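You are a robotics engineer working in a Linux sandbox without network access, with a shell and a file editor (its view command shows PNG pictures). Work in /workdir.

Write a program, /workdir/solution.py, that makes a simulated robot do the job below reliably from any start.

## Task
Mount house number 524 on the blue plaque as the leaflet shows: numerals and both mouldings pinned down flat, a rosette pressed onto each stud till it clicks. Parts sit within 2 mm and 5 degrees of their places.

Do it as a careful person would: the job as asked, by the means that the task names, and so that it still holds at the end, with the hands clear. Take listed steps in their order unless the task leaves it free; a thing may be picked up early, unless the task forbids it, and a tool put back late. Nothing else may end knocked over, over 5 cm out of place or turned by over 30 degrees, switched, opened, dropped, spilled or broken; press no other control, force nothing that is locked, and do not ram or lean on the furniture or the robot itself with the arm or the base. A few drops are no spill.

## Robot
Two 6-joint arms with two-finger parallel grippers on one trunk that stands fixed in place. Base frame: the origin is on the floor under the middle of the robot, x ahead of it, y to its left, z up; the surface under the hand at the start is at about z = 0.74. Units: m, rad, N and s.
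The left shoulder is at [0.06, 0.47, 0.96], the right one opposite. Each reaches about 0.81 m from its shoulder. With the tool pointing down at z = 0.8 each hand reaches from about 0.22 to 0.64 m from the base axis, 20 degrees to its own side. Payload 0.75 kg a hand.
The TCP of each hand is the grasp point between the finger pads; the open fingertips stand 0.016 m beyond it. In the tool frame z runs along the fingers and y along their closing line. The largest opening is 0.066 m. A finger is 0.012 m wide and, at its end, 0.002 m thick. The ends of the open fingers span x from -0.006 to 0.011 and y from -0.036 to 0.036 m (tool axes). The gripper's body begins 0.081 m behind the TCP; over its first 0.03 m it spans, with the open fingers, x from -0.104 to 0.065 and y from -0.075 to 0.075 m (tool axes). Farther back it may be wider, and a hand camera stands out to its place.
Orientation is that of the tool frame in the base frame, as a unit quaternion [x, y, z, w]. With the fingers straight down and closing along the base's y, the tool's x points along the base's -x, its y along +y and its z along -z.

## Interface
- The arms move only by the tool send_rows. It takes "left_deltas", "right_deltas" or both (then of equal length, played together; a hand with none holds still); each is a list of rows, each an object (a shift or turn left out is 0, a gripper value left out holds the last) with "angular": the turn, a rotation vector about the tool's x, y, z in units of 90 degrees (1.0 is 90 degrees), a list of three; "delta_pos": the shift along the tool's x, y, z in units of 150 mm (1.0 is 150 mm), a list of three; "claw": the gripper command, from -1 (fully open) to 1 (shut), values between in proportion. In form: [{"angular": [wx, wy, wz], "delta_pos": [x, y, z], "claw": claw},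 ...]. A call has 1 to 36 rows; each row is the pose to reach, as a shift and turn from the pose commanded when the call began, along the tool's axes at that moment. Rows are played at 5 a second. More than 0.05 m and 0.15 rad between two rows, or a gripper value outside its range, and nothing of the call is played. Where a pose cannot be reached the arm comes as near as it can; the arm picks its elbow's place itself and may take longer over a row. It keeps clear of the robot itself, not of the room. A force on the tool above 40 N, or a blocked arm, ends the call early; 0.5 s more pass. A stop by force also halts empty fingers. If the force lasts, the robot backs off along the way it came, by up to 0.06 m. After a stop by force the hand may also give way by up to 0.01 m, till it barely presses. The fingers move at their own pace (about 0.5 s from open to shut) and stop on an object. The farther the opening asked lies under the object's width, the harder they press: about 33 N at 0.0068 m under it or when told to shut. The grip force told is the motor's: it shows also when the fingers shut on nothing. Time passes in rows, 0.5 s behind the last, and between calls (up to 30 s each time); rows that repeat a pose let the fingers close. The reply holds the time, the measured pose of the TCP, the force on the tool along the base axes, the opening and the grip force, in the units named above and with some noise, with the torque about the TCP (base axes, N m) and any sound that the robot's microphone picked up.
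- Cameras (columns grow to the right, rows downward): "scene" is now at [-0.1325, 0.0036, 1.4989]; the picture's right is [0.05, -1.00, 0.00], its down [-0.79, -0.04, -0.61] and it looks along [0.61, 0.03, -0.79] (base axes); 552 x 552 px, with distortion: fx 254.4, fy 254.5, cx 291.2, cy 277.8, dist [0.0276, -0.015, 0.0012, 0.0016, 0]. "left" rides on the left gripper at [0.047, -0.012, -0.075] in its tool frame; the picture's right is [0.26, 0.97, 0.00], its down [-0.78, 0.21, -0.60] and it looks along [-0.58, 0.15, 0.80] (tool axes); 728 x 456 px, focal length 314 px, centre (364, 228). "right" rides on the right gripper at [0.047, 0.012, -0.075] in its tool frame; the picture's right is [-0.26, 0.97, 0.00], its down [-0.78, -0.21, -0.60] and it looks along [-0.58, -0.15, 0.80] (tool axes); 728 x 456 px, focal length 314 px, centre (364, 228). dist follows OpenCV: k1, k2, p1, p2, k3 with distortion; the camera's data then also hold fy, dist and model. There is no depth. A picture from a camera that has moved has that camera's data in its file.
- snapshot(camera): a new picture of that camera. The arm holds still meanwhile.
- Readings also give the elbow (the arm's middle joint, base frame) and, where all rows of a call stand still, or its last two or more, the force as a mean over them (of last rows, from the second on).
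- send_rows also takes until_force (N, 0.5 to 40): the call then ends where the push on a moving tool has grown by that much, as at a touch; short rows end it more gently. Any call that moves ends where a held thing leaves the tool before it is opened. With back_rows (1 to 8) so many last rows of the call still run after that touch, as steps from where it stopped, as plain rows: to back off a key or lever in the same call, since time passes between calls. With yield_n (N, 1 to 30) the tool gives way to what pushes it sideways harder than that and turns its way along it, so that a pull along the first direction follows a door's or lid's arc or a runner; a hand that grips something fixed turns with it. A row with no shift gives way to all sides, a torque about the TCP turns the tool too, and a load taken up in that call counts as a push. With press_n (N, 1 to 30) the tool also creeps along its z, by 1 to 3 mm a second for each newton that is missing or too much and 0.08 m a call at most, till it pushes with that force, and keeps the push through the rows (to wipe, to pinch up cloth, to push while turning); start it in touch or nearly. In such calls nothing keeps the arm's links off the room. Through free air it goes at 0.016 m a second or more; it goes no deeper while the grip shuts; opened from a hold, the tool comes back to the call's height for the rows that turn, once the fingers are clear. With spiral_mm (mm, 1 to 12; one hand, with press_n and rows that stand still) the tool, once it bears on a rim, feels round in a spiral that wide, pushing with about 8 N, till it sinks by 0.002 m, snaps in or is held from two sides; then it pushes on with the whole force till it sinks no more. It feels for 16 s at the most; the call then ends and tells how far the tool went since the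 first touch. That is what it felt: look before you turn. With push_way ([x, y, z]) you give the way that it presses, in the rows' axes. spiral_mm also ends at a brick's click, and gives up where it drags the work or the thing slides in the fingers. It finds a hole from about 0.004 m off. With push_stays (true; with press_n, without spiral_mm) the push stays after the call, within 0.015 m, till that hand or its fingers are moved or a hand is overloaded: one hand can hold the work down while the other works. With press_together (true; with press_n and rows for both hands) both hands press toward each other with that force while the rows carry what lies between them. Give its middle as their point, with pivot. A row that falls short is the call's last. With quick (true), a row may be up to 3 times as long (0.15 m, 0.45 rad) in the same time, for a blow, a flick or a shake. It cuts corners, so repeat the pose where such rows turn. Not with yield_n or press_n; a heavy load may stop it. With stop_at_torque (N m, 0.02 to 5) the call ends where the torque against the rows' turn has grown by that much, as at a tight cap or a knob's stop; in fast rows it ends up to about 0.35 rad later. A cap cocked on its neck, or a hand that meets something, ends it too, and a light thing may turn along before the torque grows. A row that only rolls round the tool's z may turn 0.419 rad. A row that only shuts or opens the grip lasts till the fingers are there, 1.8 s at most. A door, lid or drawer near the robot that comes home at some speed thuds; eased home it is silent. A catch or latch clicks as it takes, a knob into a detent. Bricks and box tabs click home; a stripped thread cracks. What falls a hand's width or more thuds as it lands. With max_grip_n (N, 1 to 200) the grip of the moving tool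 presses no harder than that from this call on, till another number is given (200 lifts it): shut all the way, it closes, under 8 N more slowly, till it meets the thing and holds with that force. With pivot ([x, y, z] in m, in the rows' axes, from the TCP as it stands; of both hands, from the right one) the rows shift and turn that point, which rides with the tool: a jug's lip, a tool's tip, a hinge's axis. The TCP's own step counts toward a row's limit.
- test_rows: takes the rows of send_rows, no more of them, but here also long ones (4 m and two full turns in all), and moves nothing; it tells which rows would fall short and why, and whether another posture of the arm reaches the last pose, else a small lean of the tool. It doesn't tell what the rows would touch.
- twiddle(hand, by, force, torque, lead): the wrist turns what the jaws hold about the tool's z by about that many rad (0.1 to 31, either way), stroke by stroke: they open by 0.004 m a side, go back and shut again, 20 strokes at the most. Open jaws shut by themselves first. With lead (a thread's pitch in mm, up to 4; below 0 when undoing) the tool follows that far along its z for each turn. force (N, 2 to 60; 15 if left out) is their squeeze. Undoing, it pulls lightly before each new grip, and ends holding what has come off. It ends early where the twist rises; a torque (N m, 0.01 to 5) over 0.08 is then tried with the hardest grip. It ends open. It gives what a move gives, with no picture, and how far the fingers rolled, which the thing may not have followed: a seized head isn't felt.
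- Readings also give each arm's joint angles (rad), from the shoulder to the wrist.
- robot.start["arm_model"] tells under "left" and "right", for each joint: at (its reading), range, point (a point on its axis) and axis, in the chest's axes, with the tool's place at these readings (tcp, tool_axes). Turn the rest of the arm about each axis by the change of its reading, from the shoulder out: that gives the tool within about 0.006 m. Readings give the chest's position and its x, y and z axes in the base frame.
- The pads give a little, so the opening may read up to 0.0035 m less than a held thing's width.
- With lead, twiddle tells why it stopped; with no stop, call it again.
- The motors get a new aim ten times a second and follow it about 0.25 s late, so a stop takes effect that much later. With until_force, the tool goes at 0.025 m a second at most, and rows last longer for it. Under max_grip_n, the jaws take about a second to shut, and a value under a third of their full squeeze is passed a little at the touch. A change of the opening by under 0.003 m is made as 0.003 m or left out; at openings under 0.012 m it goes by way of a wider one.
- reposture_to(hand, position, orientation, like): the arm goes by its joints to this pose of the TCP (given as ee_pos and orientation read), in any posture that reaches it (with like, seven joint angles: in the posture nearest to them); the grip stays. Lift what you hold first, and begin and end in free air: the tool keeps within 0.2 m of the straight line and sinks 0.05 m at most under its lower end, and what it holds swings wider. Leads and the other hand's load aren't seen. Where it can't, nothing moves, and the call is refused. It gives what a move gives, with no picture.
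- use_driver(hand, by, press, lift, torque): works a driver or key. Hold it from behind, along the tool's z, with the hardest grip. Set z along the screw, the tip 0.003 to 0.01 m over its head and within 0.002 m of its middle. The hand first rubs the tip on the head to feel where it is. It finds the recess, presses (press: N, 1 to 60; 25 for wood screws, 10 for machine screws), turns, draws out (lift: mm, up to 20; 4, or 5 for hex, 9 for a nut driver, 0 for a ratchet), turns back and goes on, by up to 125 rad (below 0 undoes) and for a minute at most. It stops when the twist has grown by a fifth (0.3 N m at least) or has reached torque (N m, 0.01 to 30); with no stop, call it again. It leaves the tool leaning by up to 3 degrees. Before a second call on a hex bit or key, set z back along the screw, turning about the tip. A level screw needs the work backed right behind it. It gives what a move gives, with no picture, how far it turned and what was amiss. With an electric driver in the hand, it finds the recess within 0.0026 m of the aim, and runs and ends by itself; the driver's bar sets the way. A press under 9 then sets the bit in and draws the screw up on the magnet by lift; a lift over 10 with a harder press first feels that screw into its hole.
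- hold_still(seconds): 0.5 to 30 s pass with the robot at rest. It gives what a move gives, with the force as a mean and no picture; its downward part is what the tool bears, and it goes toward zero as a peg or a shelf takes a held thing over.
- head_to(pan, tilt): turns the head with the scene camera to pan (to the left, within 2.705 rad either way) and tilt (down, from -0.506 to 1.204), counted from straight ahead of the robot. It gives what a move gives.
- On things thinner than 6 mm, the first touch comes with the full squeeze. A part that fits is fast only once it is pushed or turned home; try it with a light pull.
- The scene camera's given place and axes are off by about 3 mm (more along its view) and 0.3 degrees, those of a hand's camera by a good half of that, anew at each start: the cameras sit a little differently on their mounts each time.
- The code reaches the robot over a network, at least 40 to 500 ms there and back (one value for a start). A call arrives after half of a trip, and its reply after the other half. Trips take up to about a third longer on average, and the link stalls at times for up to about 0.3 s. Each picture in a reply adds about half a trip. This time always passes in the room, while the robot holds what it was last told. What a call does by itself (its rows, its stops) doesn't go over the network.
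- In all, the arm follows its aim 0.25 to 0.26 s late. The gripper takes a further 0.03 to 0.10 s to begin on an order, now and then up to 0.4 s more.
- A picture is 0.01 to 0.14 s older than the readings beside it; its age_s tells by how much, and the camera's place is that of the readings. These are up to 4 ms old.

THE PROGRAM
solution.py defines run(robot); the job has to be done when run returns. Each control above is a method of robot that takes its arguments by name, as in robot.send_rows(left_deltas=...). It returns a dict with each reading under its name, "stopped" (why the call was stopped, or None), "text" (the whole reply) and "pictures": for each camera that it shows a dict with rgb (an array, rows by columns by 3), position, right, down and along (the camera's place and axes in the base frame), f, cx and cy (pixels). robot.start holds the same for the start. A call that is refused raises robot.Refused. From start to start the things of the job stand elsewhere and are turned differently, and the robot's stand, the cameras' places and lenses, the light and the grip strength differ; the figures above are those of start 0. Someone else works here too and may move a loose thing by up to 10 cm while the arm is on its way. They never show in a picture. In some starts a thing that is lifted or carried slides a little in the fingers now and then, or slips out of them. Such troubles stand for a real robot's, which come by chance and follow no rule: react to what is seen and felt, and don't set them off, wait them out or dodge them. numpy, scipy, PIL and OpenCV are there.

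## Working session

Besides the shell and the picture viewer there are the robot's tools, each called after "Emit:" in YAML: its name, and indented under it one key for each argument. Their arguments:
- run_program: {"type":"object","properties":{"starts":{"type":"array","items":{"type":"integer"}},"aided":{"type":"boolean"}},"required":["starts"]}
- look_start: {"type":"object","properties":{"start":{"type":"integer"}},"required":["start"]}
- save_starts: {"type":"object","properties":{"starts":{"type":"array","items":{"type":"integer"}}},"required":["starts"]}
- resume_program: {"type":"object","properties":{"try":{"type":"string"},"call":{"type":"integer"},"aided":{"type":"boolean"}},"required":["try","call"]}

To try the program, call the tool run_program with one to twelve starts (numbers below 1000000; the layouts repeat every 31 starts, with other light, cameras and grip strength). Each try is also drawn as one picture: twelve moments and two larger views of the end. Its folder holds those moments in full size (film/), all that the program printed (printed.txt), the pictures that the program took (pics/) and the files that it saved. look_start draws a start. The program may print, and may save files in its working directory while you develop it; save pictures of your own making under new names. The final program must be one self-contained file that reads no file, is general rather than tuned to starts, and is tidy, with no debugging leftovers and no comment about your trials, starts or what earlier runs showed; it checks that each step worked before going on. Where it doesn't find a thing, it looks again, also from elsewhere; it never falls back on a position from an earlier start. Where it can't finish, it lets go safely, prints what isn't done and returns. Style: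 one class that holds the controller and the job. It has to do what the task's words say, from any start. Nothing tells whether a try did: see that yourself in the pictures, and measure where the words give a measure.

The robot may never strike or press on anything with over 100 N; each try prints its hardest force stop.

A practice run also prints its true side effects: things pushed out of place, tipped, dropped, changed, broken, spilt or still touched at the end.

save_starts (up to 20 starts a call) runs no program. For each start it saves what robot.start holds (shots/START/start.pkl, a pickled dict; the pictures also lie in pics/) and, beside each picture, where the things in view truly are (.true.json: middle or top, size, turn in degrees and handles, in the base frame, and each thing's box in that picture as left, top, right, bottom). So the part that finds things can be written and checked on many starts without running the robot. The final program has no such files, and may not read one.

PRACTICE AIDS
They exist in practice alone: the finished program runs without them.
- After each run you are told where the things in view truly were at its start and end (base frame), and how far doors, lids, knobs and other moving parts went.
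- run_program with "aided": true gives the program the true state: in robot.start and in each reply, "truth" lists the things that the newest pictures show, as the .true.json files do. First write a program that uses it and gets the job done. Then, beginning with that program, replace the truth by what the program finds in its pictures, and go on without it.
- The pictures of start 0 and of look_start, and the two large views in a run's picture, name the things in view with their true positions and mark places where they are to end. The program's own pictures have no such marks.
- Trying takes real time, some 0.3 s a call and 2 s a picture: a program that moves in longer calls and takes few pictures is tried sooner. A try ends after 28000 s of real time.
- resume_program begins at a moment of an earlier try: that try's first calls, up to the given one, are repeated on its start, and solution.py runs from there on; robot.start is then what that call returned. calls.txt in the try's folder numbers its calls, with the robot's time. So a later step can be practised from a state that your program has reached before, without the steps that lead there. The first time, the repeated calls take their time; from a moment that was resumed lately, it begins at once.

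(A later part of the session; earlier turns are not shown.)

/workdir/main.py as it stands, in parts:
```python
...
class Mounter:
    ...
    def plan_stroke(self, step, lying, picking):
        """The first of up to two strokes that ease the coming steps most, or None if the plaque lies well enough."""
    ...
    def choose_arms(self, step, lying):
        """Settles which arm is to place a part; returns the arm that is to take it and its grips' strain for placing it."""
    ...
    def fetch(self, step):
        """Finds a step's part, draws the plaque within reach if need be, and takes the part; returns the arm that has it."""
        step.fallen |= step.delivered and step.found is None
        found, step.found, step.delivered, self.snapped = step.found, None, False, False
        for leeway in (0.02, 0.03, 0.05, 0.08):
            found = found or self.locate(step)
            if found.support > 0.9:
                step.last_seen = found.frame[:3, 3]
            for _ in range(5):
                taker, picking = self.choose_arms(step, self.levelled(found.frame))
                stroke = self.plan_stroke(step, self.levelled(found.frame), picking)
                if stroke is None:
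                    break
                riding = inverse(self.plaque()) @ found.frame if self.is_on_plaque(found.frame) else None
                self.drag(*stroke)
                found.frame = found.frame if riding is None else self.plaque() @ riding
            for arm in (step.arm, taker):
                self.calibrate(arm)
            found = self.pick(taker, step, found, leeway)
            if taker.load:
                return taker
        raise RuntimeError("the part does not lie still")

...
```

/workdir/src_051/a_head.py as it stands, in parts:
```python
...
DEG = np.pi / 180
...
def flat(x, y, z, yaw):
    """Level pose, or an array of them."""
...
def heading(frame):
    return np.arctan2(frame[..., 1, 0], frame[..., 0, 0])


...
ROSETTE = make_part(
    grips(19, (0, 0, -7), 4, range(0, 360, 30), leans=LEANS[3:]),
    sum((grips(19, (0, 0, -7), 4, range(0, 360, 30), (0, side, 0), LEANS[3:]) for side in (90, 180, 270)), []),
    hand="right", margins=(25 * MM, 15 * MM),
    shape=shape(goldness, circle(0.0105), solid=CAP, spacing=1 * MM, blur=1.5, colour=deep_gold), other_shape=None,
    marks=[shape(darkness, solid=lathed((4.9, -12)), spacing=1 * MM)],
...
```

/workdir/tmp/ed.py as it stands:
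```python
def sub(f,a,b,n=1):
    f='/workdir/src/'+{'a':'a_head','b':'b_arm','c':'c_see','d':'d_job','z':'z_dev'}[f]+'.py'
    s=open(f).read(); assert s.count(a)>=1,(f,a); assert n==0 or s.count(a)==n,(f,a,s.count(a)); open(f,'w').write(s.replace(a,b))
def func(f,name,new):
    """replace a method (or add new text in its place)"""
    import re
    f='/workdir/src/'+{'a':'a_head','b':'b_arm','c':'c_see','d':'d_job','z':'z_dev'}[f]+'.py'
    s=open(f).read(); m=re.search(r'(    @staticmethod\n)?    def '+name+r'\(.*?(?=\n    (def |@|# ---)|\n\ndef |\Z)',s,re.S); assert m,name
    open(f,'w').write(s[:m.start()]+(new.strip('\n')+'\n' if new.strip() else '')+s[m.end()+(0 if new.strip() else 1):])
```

View /workdir/tmp/m.png

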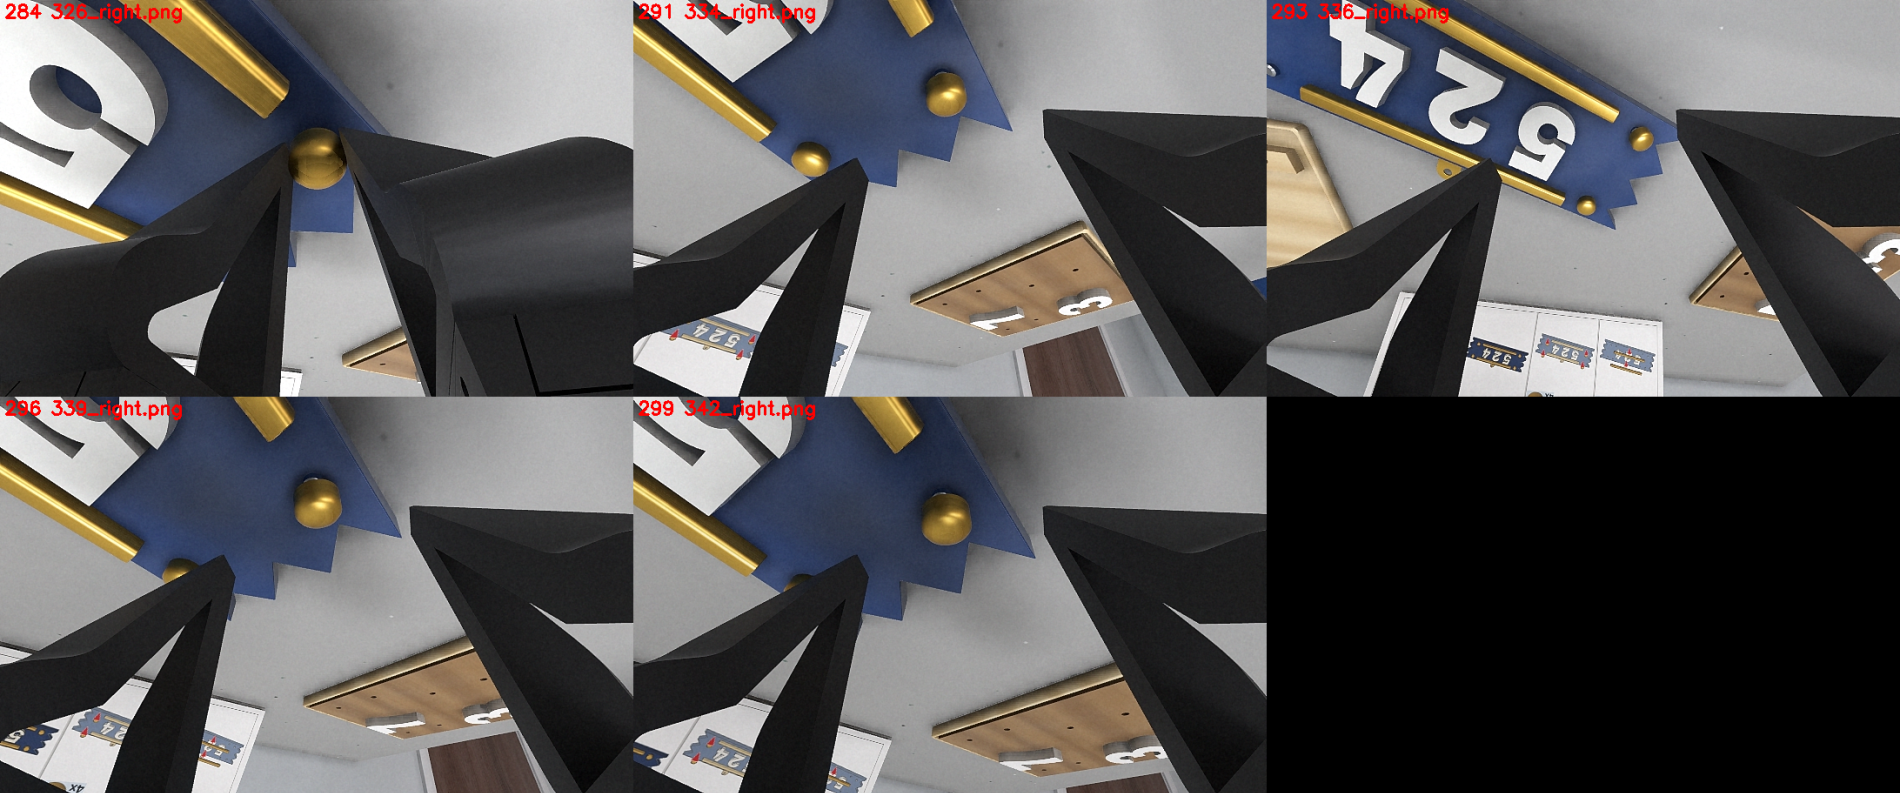

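```bash
cd /workdir/tmp; cat ed.py; cat ../mk.sh; grep -n "levelled" ../src/*.py ../exp[LMNO].py
```

```text
def sub(f,a,b,n=1):
    f='/workdir/src/'+{'a':'a_head','b':'b_arm','c':'c_see','d':'d_job','z':'z_dev'}[f]+'.py'
    s=open(f).read(); assert s.count(a)>=1,(f,a); assert n==0 or s.count(a)==n,(f,a,s.count(a)); open(f,'w').write(s.replace(a,b))
def func(f,name,new):
    """replace a method (or add new text in its place)"""
    import re
    f='/workdir/src/'+{'a':'a_head','b':'b_arm','c':'c_see','d':'d_job','z':'z_dev'}[f]+'.py'
    s=open(f).read(); m=re.search(r'(    @staticmethod\n)?    def '+name+r'\(.*?(?=\n    (def |@|# ---)|\n\ndef |\Z)',s,re.S); assert m,name
    open(f,'w').write(s[:m.start()]+(new.strip('\n')+'\n' if new.strip() else '')+s[m.end()+(0 if new.strip() else 1):])
#!/bin/bash
# mk.sh [final | extra files]
cd /workdir; cat src/a_head.py src/b_arm.py src/c_see.py src/d_job.py > main.py
if [ "$1" = final ]; then cp main.py solution.py; else cat main.py src/z_dev.py "$@" > solution.py; fi
python3 -c "import ast;ast.parse(open('solution.py').read())"; python3 -m pyflakes main.py 2>/dev/null
../src/d_job.py:312:    def levelled(frame):
../src/d_job.py:319:        choice = self.choose_grip(arm, step, self.levelled(rough.frame))
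../src/d_job.py:321:        self.travel(arm, self.peek(arm, part, self.levelled(rough.frame), grip))
../src/d_job.py:334:            tool = self.levelled(found.frame) @ grip
../src/d_job.py:342:        lying = self.levelled(found.frame)
../src/d_job.py:685:                taker, picking = self.choose_arms(step, self.levelled(found.frame))
../src/d_job.py:686:                stroke = self.plan_stroke(step, self.levelled(found.frame), picking)
```

```bash
cd /workdir/tmp; python3 - <<'E'
from ed import *
func('d','levelled','''
    @staticmethod
    def levelled(part, frame):
        """A part's measured pose, set level if it is nearly so. A rosette's round outline tells little of its tilt."""
        return flat(*frame[:3, 3], heading(frame)) if frame[2, 2] > np.cos((20 if part is ROSETTE else 4) * DEG) else frame
''')
sub('d','self.levelled(rough.frame)','self.levelled(part, rough.frame)',2)
sub('d','tool = self.levelled(found.frame) @ grip','tool = self.levelled(part, found.frame) @ grip')
sub('d','lying = self.levelled(found.frame)','lying = self.levelled(part, found.frame)')
sub('d','''            for _ in range(5):
                taker, picking = self.choose_arms(step, self.levelled(found.frame))
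                stroke = self.plan_stroke(step, self.levelled(found.frame), picking)
''','''            for _ in range(5):
                lying = self.levelled(step.part, found.frame)
                taker, picking = self.choose_arms(step, lying)
                stroke = self.plan_stroke(step, lying, picking)
''')
E
cd ..; ./mk.sh; grep -n "levelled" main.py; awk 'length>130' main.py; sed -n 295,300p src/a_head.py; sed -n 1,20p src/b_arm.py; cat tmp/fin.py; ls tmp
```

```text
1347:    def levelled(part, frame):
1354:        choice = self.choose_grip(arm, step, self.levelled(part, rough.frame))
1356:        self.travel(arm, self.peek(arm, part, self.levelled(part, rough.frame), grip))
1369:            tool = self.levelled(part, found.frame) @ grip
1377:        lying = self.levelled(part, found.frame)
1720:                lying = self.levelled(step.part, found.frame)
         ("lower left rosette", ROSETTE, (-140, -46, 12)), ("lower right rosette", ROSETTE, (140, -46, 12))]
FEELERS = np.array([(0, 0), (0, 0), (0, 0), (1.5, 0), (-1.5, 0), (0, 1.5), (0, -1.5), (3, 0), (-3, 0)]) * MM


class Mounter:
    """The controller and the job. A check that fails raises RuntimeError, and the step is begun anew."""

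    def __init__(self, robot):
        self.robot = robot
        self.troubles = (RuntimeError, ValueError, cv2.error, robot.Refused)
        self.now = robot.start
        self.arms = {hand: self.describe_arm(hand) for hand in ("left", "right")}
        # Ten error terms for each arm, then the plaque's x, y and yaw, with their covariance.
        self.state = np.zeros(23)
        self.spread = np.diag(np.r_[[0.05] * 6, [0.03] * 4, [0.05] * 6, [0.03] * 4, 1, 1, 1] ** 2)
        self.steps = [SimpleNamespace(name=name, part=part, seat=pose(np.array(place) * MM), arm=self.arms[part.hand],
                                      delivered=False, done=False, found=None, last_seen=None, fallen=False, setbacks=0)
                      for name, part, place in STEPS]
        self.trays = {}
        self.missed_grips = []
        self.snapped = False

    # ------------------------------------------------------------------ kinematics

import sys,glob,os,cv2,numpy as np
ims=[]
for d in sys.argv[1:]:
    for dd in sorted(glob.glob('/workdir/runs/'+d)):
        fs=sorted([f for f in glob.glob(dd+'/pics/*.png') if 'scene' not in f],key=lambda f:int(os.path.basename(f).split('_')[0]))
        im=cv2.imread(fs[-1])[::-1,::-1].copy(); cv2.putText(im,os.path.basename(dd),(8,22),0,.7,(0,0,255),2); ims.append(im)
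if len(ims)%2: ims.append(0*ims[0])
cv2.imwrite('/workdir/tmp/m.png',np.vstack([np.hstack(ims[i:i+2]) for i in range(0,len(ims),2)]))
D.npy
D2.npy
a1.py
a2.py
b1.pkl
b1.py
b2.py
band.py
bars.pkl
cal6.npy
d1.py
d2.py
e1.py
e10.py
e11.py
e2.py
e3.py
e4.py
e48.py
e49.py
e5.py
e50.py
e6.py
e7.py
e8.py
e9.py
ed.py
fallen.pkl
fin.py
fing.pkl
fing.py
fing2.py
fing3.py
geo1.py
geo2.py
geo3.py
geo4.py
geo5.py
holds.pkl
k.sh
k1.py
kin.py
kp.py
m.png
m1.png
m1.py
m2.png
mont.py
n1.py
n2.py
n3.py
o1.txt
o2.txt
outlines1.pkl
ov.py
ov0.png
ov1.png
replay.py
res5.npy
rp.py
s1.py
shapes_hand.py
slides.py
snaps.py
stiff.py
t1.py
t10.py
t11.py
t12.py
t13.py
t14.py
t15.py
t16.py
t17.py
t18.py
t19.py
t2.py
t20.py
t21.py
t22.py
t3.py
t30.py
t31.py
t32.py
t33.py
t34.py
t35.py
t36.py
t37.py
t38.py
t4.py
t40.py
t41.py
t42.py
t43.py
t44.py
t5.py
t6.py
t7.py
t8.py
t9.py
v1.py
v2.py
v3.py
v4.py
v5.py
v6.py
v7.py
views.pkl
```

Emit:
run_program:
  starts: [115,126,127,128,129,130,131,132,133,134,135,136]

```text
start 115: the program ran to its end; ended at 682 s after 358 calls; force stops 0; side effects: none; picture: runs/052_start115/film.png
truly, at the start (base frame, m): blue house plaque middle [0.477, 0.017, 0.752], turned -158.0 degrees; numeral five middle [0.585, 0.253, 0.755], turned -97.0 degrees; numeral two middle [0.48, 0.302, 0.755], turned -97.0 degrees; numeral four middle [0.604, 0.407, 0.755], turned -97.0 degrees; gold moulding middle [0.585, -0.305, 0.755], turned 1.0 degrees; gold moulding middle [0.586, -0.36, 0.755], turned 1.0 degrees; gold rosette middle [0.501, -0.437, 0.75], turned 91.0 degrees; gold rosette middle [0.559, -0.436, 0.75], turned 91.0 degrees; gold rosette middle [0.617, -0.434, 0.75], turned 91.0 degrees; gold rosette middle [0.675, -0.433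, 0.75], turned 91.0 degrees; trim tray middle [0.586, -0.375, 0.747], turned -89.0 degrees; orange t-shirt middle [0.497, -0.64, 0.775], its own corners (two of the hem, then the upper outer ends) [[0.416, -0.635, 0.742], [0.492, -0.617, 0.741], [0.513, -0.738, 0.741], [0.436, -0.567, 0.743]], the middle of its top edge [0.589, -0.693, 0.742], 17% lying open; numeral tray middle [0.54, 0.337, 0.747], turned -97.0 degrees; numeral three middle [0.49, 0.385, 0.755], turned -97.0 degrees; numeral seven middle [0.594, 0.33, 0.755], turned -97.0 degrees
truly, at the end (base frame, m): blue house plaque middle [0.338, -0.077, 0.752], turned -101.0 degrees; numeral five middle [0.34, -0.006, 0.76], turned -101.0 degrees; numeral two middle [0.327, -0.075, 0.76], turned -101.0 degrees; numeral four middle [0.314, -0.144, 0.76], turned -101.0 degrees; gold moulding middle [0.277, -0.066, 0.76], turned 79.0 degrees; gold moulding middle [0.377, -0.084, 0.76], turned 79.0 degrees; gold rosette middle [0.256, -0.204, 0.765], turned -92.0 degrees; gold rosette middle [0.346, -0.221, 0.765], turned 50.0 degrees; gold rosette middle [0.307, 0.071, 0.765], turned 81.0 degrees; gold rosette middle [0.398, 0.054, 0.765], turned 170.0 degrees; orange t-shirt middle [0.497, -0.64, 0.775], its own corners (two of the hem, then the upper outer ends) [[0.416, -0.635, 0.742], [0.492, -0.617, 0.741], [0.513, -0.738, 0.741], [0.436, -0.567, 0.743]], the middle of its top edge [0.589, -0.693, 0.742], 17% lying open; numeral three middle [0.49, 0.385, 0.755], turned -97.0 degrees; trim tray middle [0.586, -0.375, 0.747], turned -89.0 degrees; numeral tray middle [0.539, 0.337, 0.747], turned -97.0 degrees; numeral seven middle [0.594, 0.33, 0.755], turned -97.0 degrees
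House number 524 is mounted.

start 126: the program ran to its end; ended at 677 s after 369 calls; force stops 0; side effects: none; picture: runs/052_start126/film.png
truly, at the start (base frame, m): blue house plaque middle [0.441, 0.062, 0.752], turned 144.0 degrees; numeral five middle [0.571, 0.343, 0.755], turned -93.0 degrees; numeral two middle [0.463, 0.385, 0.755], turned -93.0 degrees; numeral four middle [0.58, 0.499, 0.755], turned -93.0 degrees; gold moulding middle [0.567, -0.208, 0.755], turned -5.0 degrees; gold moulding middle [0.561, -0.263, 0.755], turned -5.0 degrees; gold rosette middle [0.468, -0.329, 0.75], turned 85.0 degrees; gold rosette middle [0.525, -0.335, 0.75], turned 85.0 degrees; gold rosette middle [0.583, -0.34, 0.75], turned 85.0 degrees; gold rosette middle [0.641, -0.346, 0.75], turned 85.0 degrees; trim tray middle [0.56, -0.278, 0.747], turned -95.0 degrees
truly, at the end (base frame, m): blue house plaque middle [0.401, -0.068, 0.752], turned 176.0 degrees; numeral five middle [0.471, -0.062, 0.76], turned 176.0 degrees; numeral two middle [0.401, -0.056, 0.76], turned 176.0 degrees; numeral four middle [0.332, -0.052, 0.76], turned 176.0 degrees; gold moulding middle [0.405, -0.006, 0.76], turned -4.0 degrees; gold moulding middle [0.398, -0.107, 0.76], turned -4.0 degrees; gold rosette middle [0.259, -0.092, 0.765], turned 149.0 degrees; gold rosette middle [0.265, -0.001, 0.765], turned 119.0 degrees; gold rosette middle [0.538, -0.113, 0.765], turned 85.0 degrees; gold rosette middle [0.544, -0.021, 0.765], turned 138.0 degrees; orange t-shirt middle [0.497, -0.54, 0.775], its own corners (two of the hem, then the upper outer ends) [[0.416, -0.535, 0.742], [0.492, -0.517, 0.741], [0.513, -0.638, 0.741], [0.436, -0.467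, 0.743]], the middle of its top edge [0.589, -0.593, 0.742], 17% lying open; numeral three middle [0.468, 0.468, 0.755], turned -93.0 degrees; numeral tray middle [0.52, 0.424, 0.747], turned -93.0 degrees; numeral seven middle [0.575, 0.421, 0.755], turned -93.0 degrees; trim tray middle [0.559, -0.277, 0.747], turned -95.0 degrees
lower moulding: the part is no longer where it was; trying again
House number 524 is mounted.

start 127: the program ran to its end; ended at 596 s after 343 calls; force stops 0; side effects: none; picture: runs/052_start127/film.png
truly, at the start (base frame, m): blue house plaque middle [0.521, 0.086, 0.752], turned -90.0 degrees; numeral five middle [0.622, 0.357, 0.755], turned -84.0 degrees; numeral two middle [0.508, 0.381, 0.755], turned -84.0 degrees; numeral four middle [0.605, 0.512, 0.755], turned -84.0 degrees; gold moulding middle [0.577, -0.225, 0.755], turned 5.0 degrees; gold moulding middle [0.582, -0.28, 0.755], turned 5.0 degrees; gold rosette middle [0.503, -0.363, 0.75], turned 95.0 degrees; gold rosette middle [0.56, -0.358, 0.75], turned 95.0 degrees; gold rosette middle [0.618, -0.352, 0.75], turned 95.0 degrees; gold rosette middle [0.676, -0.346, 0.75], turned 95.0 degrees; trim tray middle [0.584, -0.295, 0.747], turned -85.0 degrees; orange t-shirt middle [0.497, -0.54, 0.775], its own corners (two of the hem, then the upper outer ends) [[0.416, -0.535, 0.742], [0.492, -0.517, 0.741], [0.513, -0.638, 0.741], [0.436, -0.467, 0.743]], the middle of its top edge [0.589, -0.593, 0.742], 17% lying open
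truly, at the end (base frame, m): blue house plaque middle [0.342, -0.057, 0.752], turned -99.0 degrees; numeral five middle [0.341, 0.014, 0.76], turned -99.0 degrees; numeral two middle [0.33, -0.055, 0.76], turned -99.0 degrees; numeral four middle [0.32, -0.125, 0.76], turned -99.0 degrees; gold moulding middle [0.381, -0.063, 0.76], turned 81.0 degrees; gold moulding middle [0.28, -0.047, 0.76], turned 81.0 degrees; gold rosette middle [0.263, -0.187, 0.765], turned -26.0 degrees; gold rosette middle [0.354, -0.201, 0.765], turned 125.0 degrees; gold rosette middle [0.306, 0.09, 0.765], turned 151.0 degrees; gold rosette middle [0.397, 0.076, 0.765], turned 147.0 degrees; orange t-shirt middle [0.497, -0.54, 0.775], its own corners (two of the hem, then the upper outer ends) [[0.416, -0.535, 0.742], [0.492, -0.517, 0.741], [0.513, -0.638, 0.741], [0.436, -0.467, 0.743]], the middle of its top edge [0.589, -0.593, 0.742], 17% lying open; numeral three middle [0.499, 0.465, 0.755], turned -84.0 degrees; numeral tray middle [0.559, 0.429, 0.747], turned -84.0 degrees; numeral seven middle [0.613, 0.435, 0.755], turned -84.0 degrees; trim tray middle [0.584, -0.295, 0.747], turned -85.0 degrees
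lower left rosette: the part is no longer where it was; trying again
House number 524 is mounted.

start 128: the program ran to its end; ended at 632 s after 347 calls; force stops 0; side effects: none; picture: runs/052_start128/film.png
truly, at the start (base frame, m): blue house plaque middle [0.54, -0.002, 0.752], turned 166.0 degrees; numeral five middle [0.657, 0.277, 0.755], turned -72.0 degrees; numeral two middle [0.541, 0.278, 0.755], turned -72.0 degrees; numeral four middle [0.609, 0.426, 0.755], turned -72.0 degrees; gold moulding middle [0.59, -0.278, 0.755], turned 10.0 degrees; gold moulding middle [0.6, -0.332, 0.755], turned 10.0 degrees; gold rosette middle [0.527, -0.421, 0.75], turned 100.0 degrees; gold rosette middle [0.584, -0.411, 0.75], turned 100.0 degrees; gold rosette middle [0.641, -0.401, 0.75], turned 100.0 degrees; gold rosette middle [0.698, -0.39, 0.75], turned 100.0 degrees; trim tray middle [0.602, -0.347, 0.747], turned -80.0 degrees; orange t-shirt middle [0.547, -0.64, 0.775], its own corners (two of the hem, then the upper outer ends) [[0.466, -0.635, 0.742], [0.542, -0.617, 0.741], [0.563, -0.738, 0.741], [0.486, -0.567, 0.743]], the middle of its top edge [0.639, -0.693, 0.742], 17% lying open; numeral three middle [0.515, 0.357, 0.755], turned -72.0 degrees; numeral tray middle [0.58, 0.334, 0.747], turned -72.0 degrees
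truly, at the end (base frame, m): blue house plaque middle [0.412, -0.113, 0.752], turned -175.0 degrees; numeral five middle [0.481, -0.096, 0.76], turned -175.0 degrees; numeral two middle [0.412, -0.101, 0.76], turned -176.0 degrees; numeral four middle [0.342, -0.107, 0.76], turned -175.0 degrees; gold moulding middle [0.408, -0.051, 0.76], turned 5.0 degrees; gold moulding middle [0.416, -0.152, 0.76], turned 5.0 degrees; gold rosette middle [0.268, -0.067, 0.765], turned 174.0 degrees; gold rosette middle [0.276, -0.159, 0.765], turned 174.0 degrees; gold rosette middle [0.555, -0.136, 0.765], turned 135.0 degrees; gold rosette middle [0.547, -0.044, 0.765], turned 135.0 degrees; orange t-shirt middle [0.547, -0.64, 0.775], its own corners (two of the hem, then the upper outer ends) [[0.466, -0.635, 0.742], [0.542, -0.617, 0.741], [0.563, -0.738, 0.741], [0.486, -0.567, 0.743]], the middle of its top edge [0.639, -0.693, 0.742], 17% lying open; numeral three middle [0.514, 0.358, 0.755], turned -72.0 degrees; numeral tray middle [0.58, 0.335, 0.747], turned -72.0 degrees; trim tray middle [0.601, -0.348, 0.747], turned -80.0 degrees; numeral seven middle [0.632, 0.352, 0.755], turned -72.0 degrees
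House number 524 is mounted.

start 129: the program ran to its end; ended at 693 s after 348 calls; force stops 0; side effects: none; picture: runs/052_start129/film.png
truly, at the start (base frame, m): blue house plaque middle [0.489, -0.048, 0.752], turned 176.0 degrees; numeral five middle [0.651, 0.271, 0.755], turned -80.0 degrees; numeral two middle [0.536, 0.288, 0.755], turned -80.0 degrees; numeral four middle [0.624, 0.425, 0.755], turned -80.0 degrees; gold moulding middle [0.577, -0.3, 0.755], turned 13.0 degrees; gold moulding middle [0.589, -0.354, 0.755], turned 13.0 degrees; gold rosette middle [0.521, -0.446, 0.75], turned 103.0 degrees; gold rosette middle [0.578, -0.433, 0.75], turned 103.0 degrees; gold rosette middle [0.634, -0.421, 0.75], turned 103.0 degrees; gold rosette middle [0.691, -0.408, 0.75], turned 103.0 degrees; trim tray middle [0.593, -0.369, 0.747], turned -77.0 degrees
truly, at the end (base frame, m): blue house plaque middle [0.402, -0.116, 0.752], turned -178.0 degrees; numeral five middle [0.472, -0.101, 0.76], turned -178.0 degrees; numeral two middle [0.401, -0.104, 0.76], turned -178.0 degrees; numeral four middle [0.332, -0.107, 0.76], turned -178.0 degrees; gold moulding middle [0.399, -0.053, 0.76], turned 2.0 degrees; gold moulding middle [0.404, -0.155, 0.76], turned 2.0 degrees; gold rosette middle [0.264, -0.156, 0.765], turned 174.0 degrees; gold rosette middle [0.26, -0.064, 0.765], turned 176.0 degrees; gold rosette middle [0.543, -0.144, 0.765], turned 145.0 degrees; gold rosette middle [0.539, -0.052, 0.765], turned 136.0 degrees; orange t-shirt middle [0.547, -0.64, 0.775], its own corners (two of the hem, then the upper outer ends) [[0.466, -0.635, 0.742], [0.542, -0.617, 0.741], [0.563, -0.738, 0.741], [0.486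, -0.567, 0.743]], the middle of its top edge [0.639, -0.693, 0.742], 17% lying open; numeral three middle [0.522, 0.37, 0.755], turned -80.0 degrees; numeral tray middle [0.583, 0.339, 0.747], turned -80.0 degrees; trim tray middle [0.592, -0.371, 0.747], turned -77.0 degrees; numeral seven middle [0.638, 0.348, 0.755], turned -80.0 degrees
upper moulding: the part is no longer where it was; trying again
House number 524 is mounted.

start 130: the program ran to its end; ended at 718 s after 352 calls; force stops 0; side effects: none; picture: runs/052_start130/film.png
truly, at the start (base frame, m): blue house plaque middle [0.445, 0.036, 0.752], turned 66.0 degrees; numeral five middle [0.564, 0.309, 0.755], turned -90.0 degrees; numeral two middle [0.454, 0.345, 0.755], turned -90.0 degrees; numeral four middle [0.564, 0.465, 0.755], turned -90.0 degrees; gold moulding middle [0.599, -0.258, 0.755], turned -6.0 degrees; gold moulding middle [0.593, -0.312, 0.755], turned -6.0 degrees; gold rosette middle [0.499, -0.378, 0.75], turned 84.0 degrees; gold rosette middle [0.557, -0.384, 0.75], turned 84.0 degrees; gold rosette middle [0.614, -0.39, 0.75], turned 84.0 degrees; gold rosette middle [0.672, -0.396, 0.75], turned 84.0 degrees; trim tray middle [0.592, -0.327, 0.747], turned -96.0 degrees; orange t-shirt middle [0.497, -0.59, 0.775], its own corners (two of the hem, then the upper outer ends) [[0.416, -0.585, 0.742], [0.492, -0.567, 0.741], [0.513, -0.688, 0.741], [0.436, -0.517, 0.743]], the middle of its top edge [0.589, -0.643, 0.742], 17% lying open; numeral tray middle [0.509, 0.387, 0.747], turned -90.0 degrees; numeral three middle [0.454, 0.429, 0.755], turned -90.0 degrees; numeral seven middle [0.564, 0.387, 0.755], turned -90.0 degrees
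truly, at the end (base frame, m): blue house plaque middle [0.343, -0.073, 0.752], turned 89.0 degrees; numeral five middle [0.353, -0.143, 0.76], turned 89.0 degrees; numeral two middle [0.355, -0.073, 0.76], turned 89.0 degrees; numeral four middle [0.356, -0.003, 0.76], turned 89.0 degrees; gold moulding middle [0.406, -0.073, 0.76], turned 89.0 degrees; gold moulding middle [0.304, -0.072, 0.76], turned 89.0 degrees; gold rosette middle [0.307, -0.212, 0.765], turned -28.0 degrees; gold rosette middle [0.399, -0.213, 0.765], turned 92.0 degrees; gold rosette middle [0.311, 0.068, 0.765], turned 153.0 degrees; gold rosette middle [0.403, 0.067, 0.765], turned 142.0 degrees; orange t-shirt middle [0.497, -0.59, 0.775], its own corners (two of the hem, then the upper outer ends) [[0.416, -0.585, 0.742], [0.492, -0.567, 0.741], [0.513, -0.688, 0.741], [0.436, -0.517, 0.743]], the middle of its top edge [0.589, -0.643, 0.742], 17% lying open; numeral three middle [0.454, 0.429, 0.755], turned -90.0 degrees; numeral tray middle [0.509, 0.387, 0.747], turned -90.0 degrees; numeral seven middle [0.564, 0.387, 0.755], turned -90.0 degrees; trim tray middle [0.591, -0.329, 0.747], turned -96.0 degrees
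House number 524 is mounted.

start 131: the program ran to its end; ended at 607 s after 344 calls; force stops 0; side effects: none; picture: runs/052_start131/film.png
truly, at the start (base frame, m): blue house plaque middle [0.468, 0.045, 0.752], turned -156.0 degrees; numeral five middle [0.578, 0.324, 0.755], turned -106.0 degrees; numeral two middle [0.482, 0.389, 0.755], turned -106.0 degrees; numeral four middle [0.622, 0.473, 0.755], turned -106.0 degrees; gold moulding middle [0.517, -0.234, 0.755], turned 9.0 degrees; gold moulding middle [0.526, -0.289, 0.755], turned 9.0 degrees; gold rosette middle [0.452, -0.377, 0.75], turned 99.0 degrees; gold rosette middle [0.509, -0.367, 0.75], turned 99.0 degrees; gold rosette middle [0.567, -0.358, 0.75], turned 99.0 degrees; gold rosette middle [0.624, -0.349, 0.75], turned 99.0 degrees; trim tray middle [0.528, -0.303, 0.747], turned -81.0 degrees; orange t-shirt middle [0.497, -0.59, 0.775], its own corners (two of the hem, then the upper outer ends) [[0.416, -0.585, 0.742], [0.492, -0.567, 0.741], [0.513, -0.688, 0.741], [0.436, -0.517, 0.743]], the middle of its top edge [0.589, -0.643, 0.742], 17% lying open
truly, at the end (base frame, m): blue house plaque middle [0.412, -0.086, 0.752], turned -144.0 degrees; numeral five middle [0.462, -0.036, 0.76], turned -144.0 degrees; numeral two middle [0.405, -0.077, 0.76], turned -144.0 degrees; numeral four middle [0.348, -0.118, 0.76], turned -144.0 degrees; gold moulding middle [0.375, -0.035, 0.76], turned 36.0 degrees; gold moulding middle [0.435, -0.118, 0.76], turned 36.0 degrees; gold rosette middle [0.318, -0.196, 0.765], turned 112.0 degrees; gold rosette middle [0.545, -0.032, 0.765], turned 21.0 degrees; gold rosette middle [0.264, -0.121, 0.765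], turned 165.0 degrees; gold rosette middle [0.492, 0.042, 0.765], turned 135.0 degrees; orange t-shirt middle [0.497, -0.59, 0.775], its own corners (two of the hem, then the upper outer ends) [[0.416, -0.585, 0.742], [0.492, -0.567, 0.741], [0.513, -0.688, 0.741], [0.436, -0.517, 0.743]], the middle of its top edge [0.589, -0.643, 0.742], 17% lying open; numeral three middle [0.506, 0.469, 0.755], turned -106.0 degrees; numeral tray middle [0.547, 0.414, 0.747], turned -106.0 degrees; numeral seven middle [0.6, 0.399, 0.755], turned -106.0 degrees; trim tray middle [0.528, -0.303, 0.747], turned -81.0 degrees
upper left rosette: not seated; trying again
House number 524 is mounted.

start 132: the program ran to its end; ended at 691 s after 352 calls; force stops 0; side effects: none; picture: runs/052_start132/film.png
truly, at the start (base frame, m): blue house plaque middle [0.493, -0.024, 0.752], turned 145.0 degrees; numeral five middle [0.583, 0.266, 0.755], turned -95.0 degrees; numeral two middle [0.476, 0.312, 0.755], turned -95.0 degrees; numeral four middle [0.597, 0.422, 0.755], turned -95.0 degrees; gold moulding middle [0.556, -0.278, 0.755], turned 5.0 degrees; gold moulding middle [0.561, -0.333, 0.755], turned 5.0 degrees; gold rosette middle [0.481, -0.416, 0.75], turned 95.0 degrees; gold rosette middle [0.539, -0.41, 0.75], turned 95.0 degrees; gold rosette middle [0.597, -0.405, 0.75], turned 95.0 degrees; gold rosette middle [0.655, -0.4, 0.75], turned 95.0 degrees; trim tray middle [0.563, -0.348, 0.747], turned -85.0 degrees; orange t-shirt middle [0.497, -0.64, 0.775], its own corners (two of the hem, then the upper outer ends) [[0.416, -0.635, 0.742], [0.492, -0.617, 0.741], [0.513, -0.738, 0.741], [0.436, -0.567, 0.743]], the middle of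 its top edge [0.589, -0.693, 0.742], 17% lying open
truly, at the end (base frame, m): blue house plaque middle [0.334, -0.052, 0.752], turned 108.0 degrees; numeral five middle [0.366, -0.116, 0.76], turned 108.0 degrees; numeral two middle [0.345, -0.049, 0.76], turned 108.0 degrees; numeral four middle [0.324, 0.018, 0.76], turned 108.0 degrees; gold moulding middle [0.394, -0.033, 0.76], turned 108.0 degrees; gold moulding middle [0.297, -0.065, 0.76], turned 108.0 degrees; gold rosette middle [0.344, -0.196, 0.765], turned 122.0 degrees; gold rosette middle [0.259, 0.071, 0.765], turned -148.0 degrees; gold rosette middle [0.347, 0.099, 0.765], turned 175.0 degrees; orange t-shirt middle [0.497, -0.64, 0.775], its own corners (two of the hem, then the upper outer ends) [[0.416, -0.635, 0.742], [0.492, -0.617, 0.741], [0.513, -0.738, 0.741], [0.436, -0.567, 0.743]], the middle of its top edge [0.589, -0.693, 0.742], 17% lying open; numeral three middle [0.484, 0.396, 0.755], turned -95.0 degrees; numeral tray middle [0.535, 0.349, 0.747], turned -95.0 degrees; trim tray middle [0.563, -0.347, 0.747], turned -85.0 degrees; numeral seven middle [0.59, 0.344, 0.755], turned -95.0 degrees
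House number 524 is mounted.

start 133: the program ran to its end; ended at 706 s after 374 calls; force stops 0; side effects: none; picture: runs/052_start133/film.png
truly, at the start (base frame, m): blue house plaque middle [0.464, 0.081, 0.752], turned -128.0 degrees; numeral five middle [0.598, 0.337, 0.755], turned -88.0 degrees; numeral two middle [0.487, 0.369, 0.755], turned -88.0 degrees; numeral four middle [0.593, 0.493, 0.755], turned -88.0 degrees; gold moulding middle [0.565, -0.223, 0.755], turned -4.0 degrees; gold moulding middle [0.562, -0.278, 0.755], turned -4.0 degrees; gold rosette middle [0.47, -0.347, 0.75], turned 86.0 degrees; gold rosette middle [0.528, -0.351, 0.75], turned 86.0 degrees; gold rosette middle [0.586, -0.354, 0.75], turned 86.0 degrees; gold rosette middle [0.644, -0.358, 0.75], turned 86.0 degrees; trim tray middle [0.561, -0.293, 0.747], turned -94.0 degrees; orange t-shirt middle [0.497, -0.54, 0.775], its own corners (two of the hem, then the upper outer ends) [[0.416, -0.535, 0.742], [0.492, -0.517, 0.741], [0.513, -0.638, 0.741], [0.436, -0.467, 0.743]], the middle of its top edge [0.589, -0.593, 0.742], 17% lying open
truly, at the end (base frame, m): blue house plaque middle [0.365, -0.097, 0.752], turned -110.0 degrees; numeral five middle [0.378, -0.027, 0.76], turned -110.0 degrees; numeral two middle [0.353, -0.093, 0.76], turned -110.0 degrees; numeral four middle [0.329, -0.158, 0.76], turned -110.0 degrees; gold moulding middle [0.401, -0.111, 0.76], turned -110.0 degrees; gold moulding middle [0.306, -0.075, 0.76], turned 70.0 degrees; gold rosette middle [0.262, -0.208, 0.765], turned -16.0 degrees; gold rosette middle [0.348, -0.24, 0.765], turned -107.0 degrees; gold rosette middle [0.359, 0.054, 0.765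], turned 134.0 degrees; gold rosette middle [0.445, 0.022, 0.765], turned 125.0 degrees; orange t-shirt middle [0.497, -0.54, 0.775], its own corners (two of the hem, then the upper outer ends) [[0.416, -0.535, 0.742], [0.492, -0.517, 0.741], [0.513, -0.638, 0.741], [0.436, -0.467, 0.743]], the middle of its top edge [0.589, -0.593, 0.742], 17% lying open; numeral three middle [0.484, 0.453, 0.755], turned -88.0 degrees; numeral tray middle [0.541, 0.413, 0.747], turned -88.0 degrees; numeral seven middle [0.596, 0.415, 0.755], turned -88.0 degrees; trim tray middle [0.56, -0.292, 0.747], turned -94.0 degrees
upper moulding: the part is no longer where it was; trying again
upper moulding: the part is no longer where it was; trying again
House number 524 is mounted.

start 134: the program ran to its end; ended at 585 s after 352 calls; force stops 0; side effects: none; picture: runs/052_start134/film.png
truly, at the start (base frame, m): blue house plaque middle [0.458, 0.093, 0.752], turned 143.0 degrees; numeral five middle [0.602, 0.338, 0.755], turned -90.0 degrees; numeral two middle [0.492, 0.374, 0.755], turned -90.0 degrees; numeral four middle [0.602, 0.494, 0.755], turned -90.0 degrees; gold moulding middle [0.55, -0.232, 0.755], turned 5.0 degrees; gold moulding middle [0.555, -0.287, 0.755], turned 5.0 degrees; gold rosette middle [0.474, -0.369, 0.75], turned 95.0 degrees; gold rosette middle [0.532, -0.364, 0.75], turned 95.0 degrees; gold rosette middle [0.59, -0.359, 0.75], turned 95.0 degrees; gold rosette middle [0.648, -0.355, 0.75], turned 95.0 degrees; trim tray middle [0.556, -0.302, 0.747], turned -85.0 degrees; orange t-shirt middle [0.497, -0.54, 0.775], its own corners (two of the hem, then the upper outer ends) [[0.416, -0.535, 0.742], [0.492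, -0.517, 0.741], [0.513, -0.638, 0.741], [0.436, -0.467, 0.743]], the middle of its top edge [0.589, -0.593, 0.742], 17% lying open; numeral three middle [0.492, 0.458, 0.755], turned -90.0 degrees
truly, at the end (base frame, m): blue house plaque middle [0.42, -0.085, 0.752], turned 178.0 degrees; numeral five middle [0.49, -0.076, 0.76], turned 178.0 degrees; numeral two middle [0.42, -0.073, 0.76], turned 178.0 degrees; numeral four middle [0.35, -0.071, 0.76], turned 178.0 degrees; gold moulding middle [0.422, -0.022, 0.76], turned -2.0 degrees; gold moulding middle [0.418, -0.125, 0.76], turned -2.0 degrees; gold rosette middle [0.278, -0.114, 0.765], turned 131.0 degrees; gold rosette middle [0.282, -0.022, 0.765], turned 131.0 degrees; gold rosette middle [0.558, -0.124, 0.765], turned 101.0 degrees; gold rosette middle [0.562, -0.032, 0.765], turned 63.0 degrees; orange t-shirt middle [0.497, -0.54, 0.775], its own corners (two of the hem, then the upper outer ends) [[0.416, -0.535, 0.742], [0.492, -0.517, 0.741], [0.513, -0.638, 0.741], [0.436, -0.467, 0.743]], the middle of its top edge [0.589, -0.593, 0.742], 17% lying open; numeral three middle [0.492, 0.458, 0.755], turned -90.0 degrees; numeral tray middle [0.547, 0.416, 0.747], turned -90.0 degrees; numeral seven middle [0.602, 0.416, 0.755], turned -90.0 degrees; trim tray middle [0.555, -0.303, 0.747], turned -85.0 degrees
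lower left rosette: the part is no longer where it was; trying again
House number 524 is mounted.

start 135: the program ran to its end; ended at 677 s after 370 calls; force stops 0; side effects: none; picture: runs/052_start135/film.png
truly, at the start (base frame, m): blue house plaque middle [0.444, 0.066, 0.752], turned 11.0 degrees; numeral five middle [0.587, 0.373, 0.755], turned -98.0 degrees; numeral two middle [0.483, 0.424, 0.755], turned -98.0 degrees; numeral four middle [0.609, 0.527, 0.755], turned -98.0 degrees; gold moulding middle [0.561, -0.218, 0.755], turned 9.0 degrees; gold moulding middle [0.569, -0.272, 0.755], turned 9.0 degrees; gold rosette middle [0.494, -0.359, 0.75], turned 99.0 degrees; gold rosette middle [0.551, -0.351, 0.75], turned 99.0 degrees; gold rosette middle [0.609, -0.342, 0.75], turned 99.0 degrees; gold rosette middle [0.666, -0.333, 0.75], turned 99.0 degrees; trim tray middle [0.571, -0.287, 0.747], turned -81.0 degrees; orange t-shirt middle [0.497, -0.54, 0.775], its own corners (two of the hem, then the upper outer ends) [[0.416, -0.535, 0.742], [0.492, -0.517, 0.741], [0.513, -0.638, 0.741], [0.436, -0.467, 0.743]], the middle of its top edge [0.589, -0.593, 0.742], 17% lying open
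truly, at the end (base frame, m): blue house plaque middle [0.393, -0.099, 0.752], turned 41.0 degrees; numeral five middle [0.348, -0.154, 0.76], turned 41.0 degrees; numeral two middle [0.401, -0.108, 0.76], turned 41.0 degrees; numeral four middle [0.454, -0.062, 0.76], turned 41.0 degrees; gold moulding middle [0.367, -0.069, 0.76], turned 41.0 degrees; gold moulding middle [0.435, -0.146, 0.76], turned 41.0 degrees; gold rosette middle [0.326, -0.235, 0.765], turned -92.0 degrees; gold rosette middle [0.266, -0.165, 0.765], turned 147.0 degrees; gold rosette middle [0.476, 0.019, 0.765], turned 140.0 degrees; gold rosette middle [0.537, -0.05, 0.765], turned 140.0 degrees; orange t-shirt middle [0.497, -0.54, 0.775], its own corners (two of the hem, then the upper outer ends) [[0.416, -0.535, 0.742], [0.492, -0.517, 0.741], [0.513, -0.638, 0.741], [0.436, -0.467, 0.743]], the middle of its top edge [0.589, -0.593, 0.742], 17% lying open; numeral three middle [0.495, 0.507, 0.755], turned -98.0 degrees; numeral tray middle [0.544, 0.458, 0.747], turned -98.0 degrees; numeral seven middle [0.598, 0.45, 0.755], turned -98.0 degrees; trim tray middle [0.571, -0.288, 0.747], turned -81.0 degrees
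House number 524 is mounted.

start 136: the program ran to its end; ended at 681 s after 355 calls; force stops 0; side effects: none; picture: runs/052_start136/film.png
truly, at the start (base frame, m): blue house plaque middle [0.517, -0.022, 0.752], turned -88.0 degrees; numeral five middle [0.535, 0.256, 0.755], turned -114.0 degrees; numeral two middle [0.449, 0.333, 0.755], turned -114.0 degrees; numeral four middle [0.598, 0.398, 0.755], turned -114.0 degrees; gold moulding middle [0.591, -0.325, 0.755], turned -12.0 degrees; gold moulding middle [0.58, -0.379, 0.755], turned -12.0 degrees; gold rosette middle [0.48, -0.434, 0.75], turned 78.0 degrees; gold rosette middle [0.537, -0.446, 0.75], turned 78.0 degrees; gold rosette middle [0.593, -0.458, 0.75], turned 78.0 degrees; gold rosette middle [0.65, -0.47, 0.75], turned 78.0 degrees; trim tray middle [0.577, -0.393, 0.747], turned -102.0 degrees; numeral tray middle [0.516, 0.349, 0.747], turned -114.0 degrees; numeral seven middle [0.566, 0.327, 0.755], turned -114.0 degrees; numeral three middle [0.483, 0.41, 0.755], turned -114.0 degrees
truly, at the end (base frame, m): blue house plaque middle [0.361, -0.077, 0.752], turned -90.0 degrees; numeral five middle [0.349, -0.007, 0.76], turned -90.0 degrees; numeral two middle [0.349, -0.077, 0.76], turned -90.0 degrees; numeral four middle [0.349, -0.147, 0.76], turned -90.0 degrees; gold moulding middle [0.298, -0.077, 0.76], turned 90.0 degrees; gold moulding middle [0.4, -0.077, 0.76], turned 90.0 degrees; gold rosette middle [0.303, -0.218, 0.765], turned 86.0 degrees; gold rosette middle [0.395, -0.217, 0.765], turned 56.0 degrees; gold rosette middle [0.395, 0.063, 0.765], turned 87.0 degrees; gold rosette middle [0.303, 0.062, 0.765], turned 137.0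 degrees; orange t-shirt middle [0.497, -0.64, 0.775], its own corners (two of the hem, then the upper outer ends) [[0.416, -0.635, 0.742], [0.492, -0.617, 0.741], [0.513, -0.738, 0.741], [0.436, -0.567, 0.743]], the middle of its top edge [0.589, -0.693, 0.742], 17% lying open; numeral three middle [0.483, 0.41, 0.755], turned -114.0 degrees; numeral tray middle [0.516, 0.349, 0.747], turned -114.0 degrees; trim tray middle [0.577, -0.393, 0.747], turned -102.0 degrees; numeral seven middle [0.566, 0.327, 0.755], turned -114.0 degrees
House number 524 is mounted.
```

```bash
cd /workdir; for s in 115 126 127 128 129 130 131 132 133 134 135 136; do echo -n "$s:$(grep -c 'heard: snap' runs/052_start$s/notes.txt) "; done; echo; grep -h "heard" runs/052_start*/notes.txt | sed 's/^ *[0-9]* //' | sort | uniq -c; echo; grep -n -B22 -A14 "not seated" runs/052_start131/notes.txt | cut -c1-200; echo; grep -B6 -A8 "no longer" runs/052_start133/notes.txt | cut -c1-200
```

```text
115:4 126:4 127:4 128:4 129:4 130:4 131:4 132:4 133:4 134:4 135:4 136:4 
     48 !! ['heard: snap']

161- 209   refine judge sup 0.94 n 85 sides [24 22 28 33] [ 494.6   37.1  770.7    0.    -0.  -144.3] d [-0.   0.2 -0.2  0.   0.   0. ]
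162- 209 >> lower left rosette: mounted 
163- 209 ===== upper left rosette t 385.1
164- 211   spot sup 1.00 n 90 sides [33 33 33 33] [ 511.8 -373.8  753.3   -0.    -0.    21.9]
165- 211 grip right 15 placer right lean 24 tilt 0 strain 1.51 1.68
166- 214   refine pick sup 1.00 n 91 sides [33 33 23 33] [ 508.8 -373.7  752.9   -0.    -0.    21.8] d [-2.7  1.1 -0.4 -0.  -0.  -0.1]
167- 217   refine pick sup 1.00 n 89 sides [32 33 22 33] [ 508.8 -373.3  752.6   -0.1   -0.    21.8] d [ 0.1  0.4 -0.3 -0.1 -0.  -0. ]
168- 218     sink [ 0.6 -0.4 -0.6] [ 0.6 -0.4 -0.6]
169- 218   hold right err [ 0.6 -0.7  0.4 -0.   0.1 -0.3]
170- 219   gap 0.0185 F [-5.8, 0.3, 4.5]
171- 221   load sup 0.98 [10 12 15 17] [-1.   0.1 -0.3 -0.   0.7  0. ] gap 0.0185
172- 223   load sup 0.89 [10 12 11 17] [-1.2 -0.1  0.7 -0.   1.5  0. ] gap 0.0185
173- 223   plaque r rings 0 sup 0.97 n 99 d [ 0.2  0.1 -0.3  0.  -0.1  0. ] at [ 407.4  -81.8 -144.3]
174- 225     creep aim [-0.   0.  10.5] at [ 0.3 -0.7 11.4  0.1  0.  -0.1] F 2.9
175- 226   load sup 0.82 [ 5 12 12 17] [-1.  -0.1  0.4 -0.   1.5  0. ] gap 0.0185
176- 226   plaque r None
177- 227     creep aim [-0.  0.  4.] at [ 1.1  0.7  5.6  0.2 -0.1 -0.1] F 3.2
178- 228     creep aim [-0.   0.   1.5] at [ 1.6  1.3  4.3  0.5 -0.2 -0.2] F 6.1
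179- 229     bear 5 F [-9.8, -8.7, 5.3] at [-1.8  0.6  4.3]
180- 232 press
181- 234   plaque r rings 0 sup 0.74 n 71 d [ 0.5 -0.2 -0.3  0.  -0.  -0.1] at [ 407.   -81.6 -144.5]
182- 234   pressed False
183: 234 >> upper left rosette: not seated; trying again 
184- 236   spot sup 0.92 n 86 sides [27 21 29 32] [555.1 -39.7 770.5   8.8   6.2  21.7]
185- 236 grip right 9 placer right lean 24 tilt 0 strain 1.85 1.67
186- 239   recognise sup 0.98 n 87 sides [20 24 34 33] [553.2 -39.1 773.9   9.6  15.2  23.1] tilt 18 [(18, 0.98, 1.03), (164, 1.0, 0.68), (87, 0.48, 0.42), (109, 0.45, 0.17), (101, 0.67, 0.4), (99, 0.
187- 242   refine pick sup 0.95 n 84 sides [18 24 31 33] [553.1 -39.1 774.    8.8  16.5  22.4] d [-0.2  0.1  0.1 -0.4  1.3 -0.8]
188- 243     sink [-0.  -0.8 -0.7] [-0.  -0.8 -0.7]
189- 243   hold right err [ 0.9 -0.5  0.4 -0.  -0.1 -0. ]
190- 244   gap 0.0188 F [-3.2, -2.8, 3.8]
191- 246   load sup 0.84 [13 18  6 12] [-0.8 -0.2 -0.6 -0.   1.6  0. ] gap 0.0188
192- 248   load sup 0.84 [12 18  7 10] [-0.8 -0.3 -0.5 -0.   1.4  0. ] gap 0.0188
193- 248   plaque r rings 0 sup 0.98 n 97 d [-0.5  0.3 -0.   0.  -0.   0.1] at [ 407.7  -81.5 -144.4]
194- 250     creep aim [ 0.   0.  10.5] at [ 0.4  1.2 12.1  0.1 -0.2  0. ] F 2.9
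195- 251   load sup 0.76 [12 18  7  7] [-1.1 -0.1 -0.1 -0.   1.4  0. ] gap 0.0188
196- 251   plaque r rings 0 sup 0.90 n 53 d [ 0.1 -0.8  0.  -0.   0.   0.1] at [ 407.1  -80.9 -144.3]
197- 252     creep aim [-0. -0.  4.] at [ 0.9  0.9  7.5  0.3 -0.2  0. ] F 3.2

 111     creep err [ 0.1 -0.4  2.2] F 9.8
 111     sink [ 0.1 -0.4 -0.8] [ 0.1 -0.4 -0.8]
 119   plaque l rings 2 sup 0.98 n 828 d [  3.8 -12.6  -0.   -0.1  -0.1  -4.9] at [ 347.3  -70.5 -113.4]
 119 grip right 12 placer right lean 0 tilt 0 strain 0.21 0.0
 123   refine pick sup 0.97 n 327 sides [  8   8 157 156] [ 573.5 -224.8  766.7    0.6   -0.   176.9] d [-4.5 -3.6 -4.5 -0.  -0.4  0.4]
 126   refine pick sup 0.60 n 131 sides [ 0  0 76 55] [ 571.5 -229.4  772.3    1.6   -0.4  176.5] d [ 1.8  4.7  5.6 -0.2 -0.7 -0.4]
 126 >> upper moulding: the part is no longer where it was; trying again 
 126 recover
 130   spot sup 0.85 n 274 sides [  4   8 111 151] [ 572.1 -227.9  765.1   -0.     0.1  177. ]
 130 grip right 12 placer right lean 0 tilt 0 strain 0.29 0.0
 133   refine pick sup 0.98 n 328 sides [  8   8 153 161] [ 573.9 -225.2  765.8    0.5   -0.1  176.9] d [-1.7 -2.8  0.7 -0.1 -0.3 -0.1]
 136   refine pick sup 0.53 n 116 sides [ 0  0 53 63] [ 572.4 -230.   769.9    1.2   -0.5  176.5] d [ 1.2  4.9  4.1 -0.3 -0.5 -0.4]
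 136 >> upper moulding: the part is no longer where it was; trying again 
 136 recover
 140   spot sup 0.84 n 271 sides [  4   8 109 150] [ 572.4 -228.3  765.1   -0.     0.1  176.9]
 140 grip right 3 placer right lean 0 tilt 0 strain 0.46 0.0
 144   refine pick sup 0.92 n 218 sides [  8   0 107 103] [ 571.5 -232.5  767.1    0.2    0.   177. ] d [ 0.6  4.2  2.  -0.  -0.2  0.1]
 144   spot sup 0.92 n 219 sides [  8   0 109 102] [ 570.2 -232.4  766.8   -0.1   -0.   177. ]
 147   refine pick sup 0.87 n 196 sides [ 8  0 95 93] [ 571.8 -231.5  767.    -0.1   -0.1  177. ] d [-1.5 -1.1  0.1 -0.1 -0.  -0. ]
 148     sink [ 0.5 -0.3  0.7] [ 0.5 -0.3  0.7]
 148   hold right err [ 0.5  0.2 -0.7  0.1  0.2  0.1]
```

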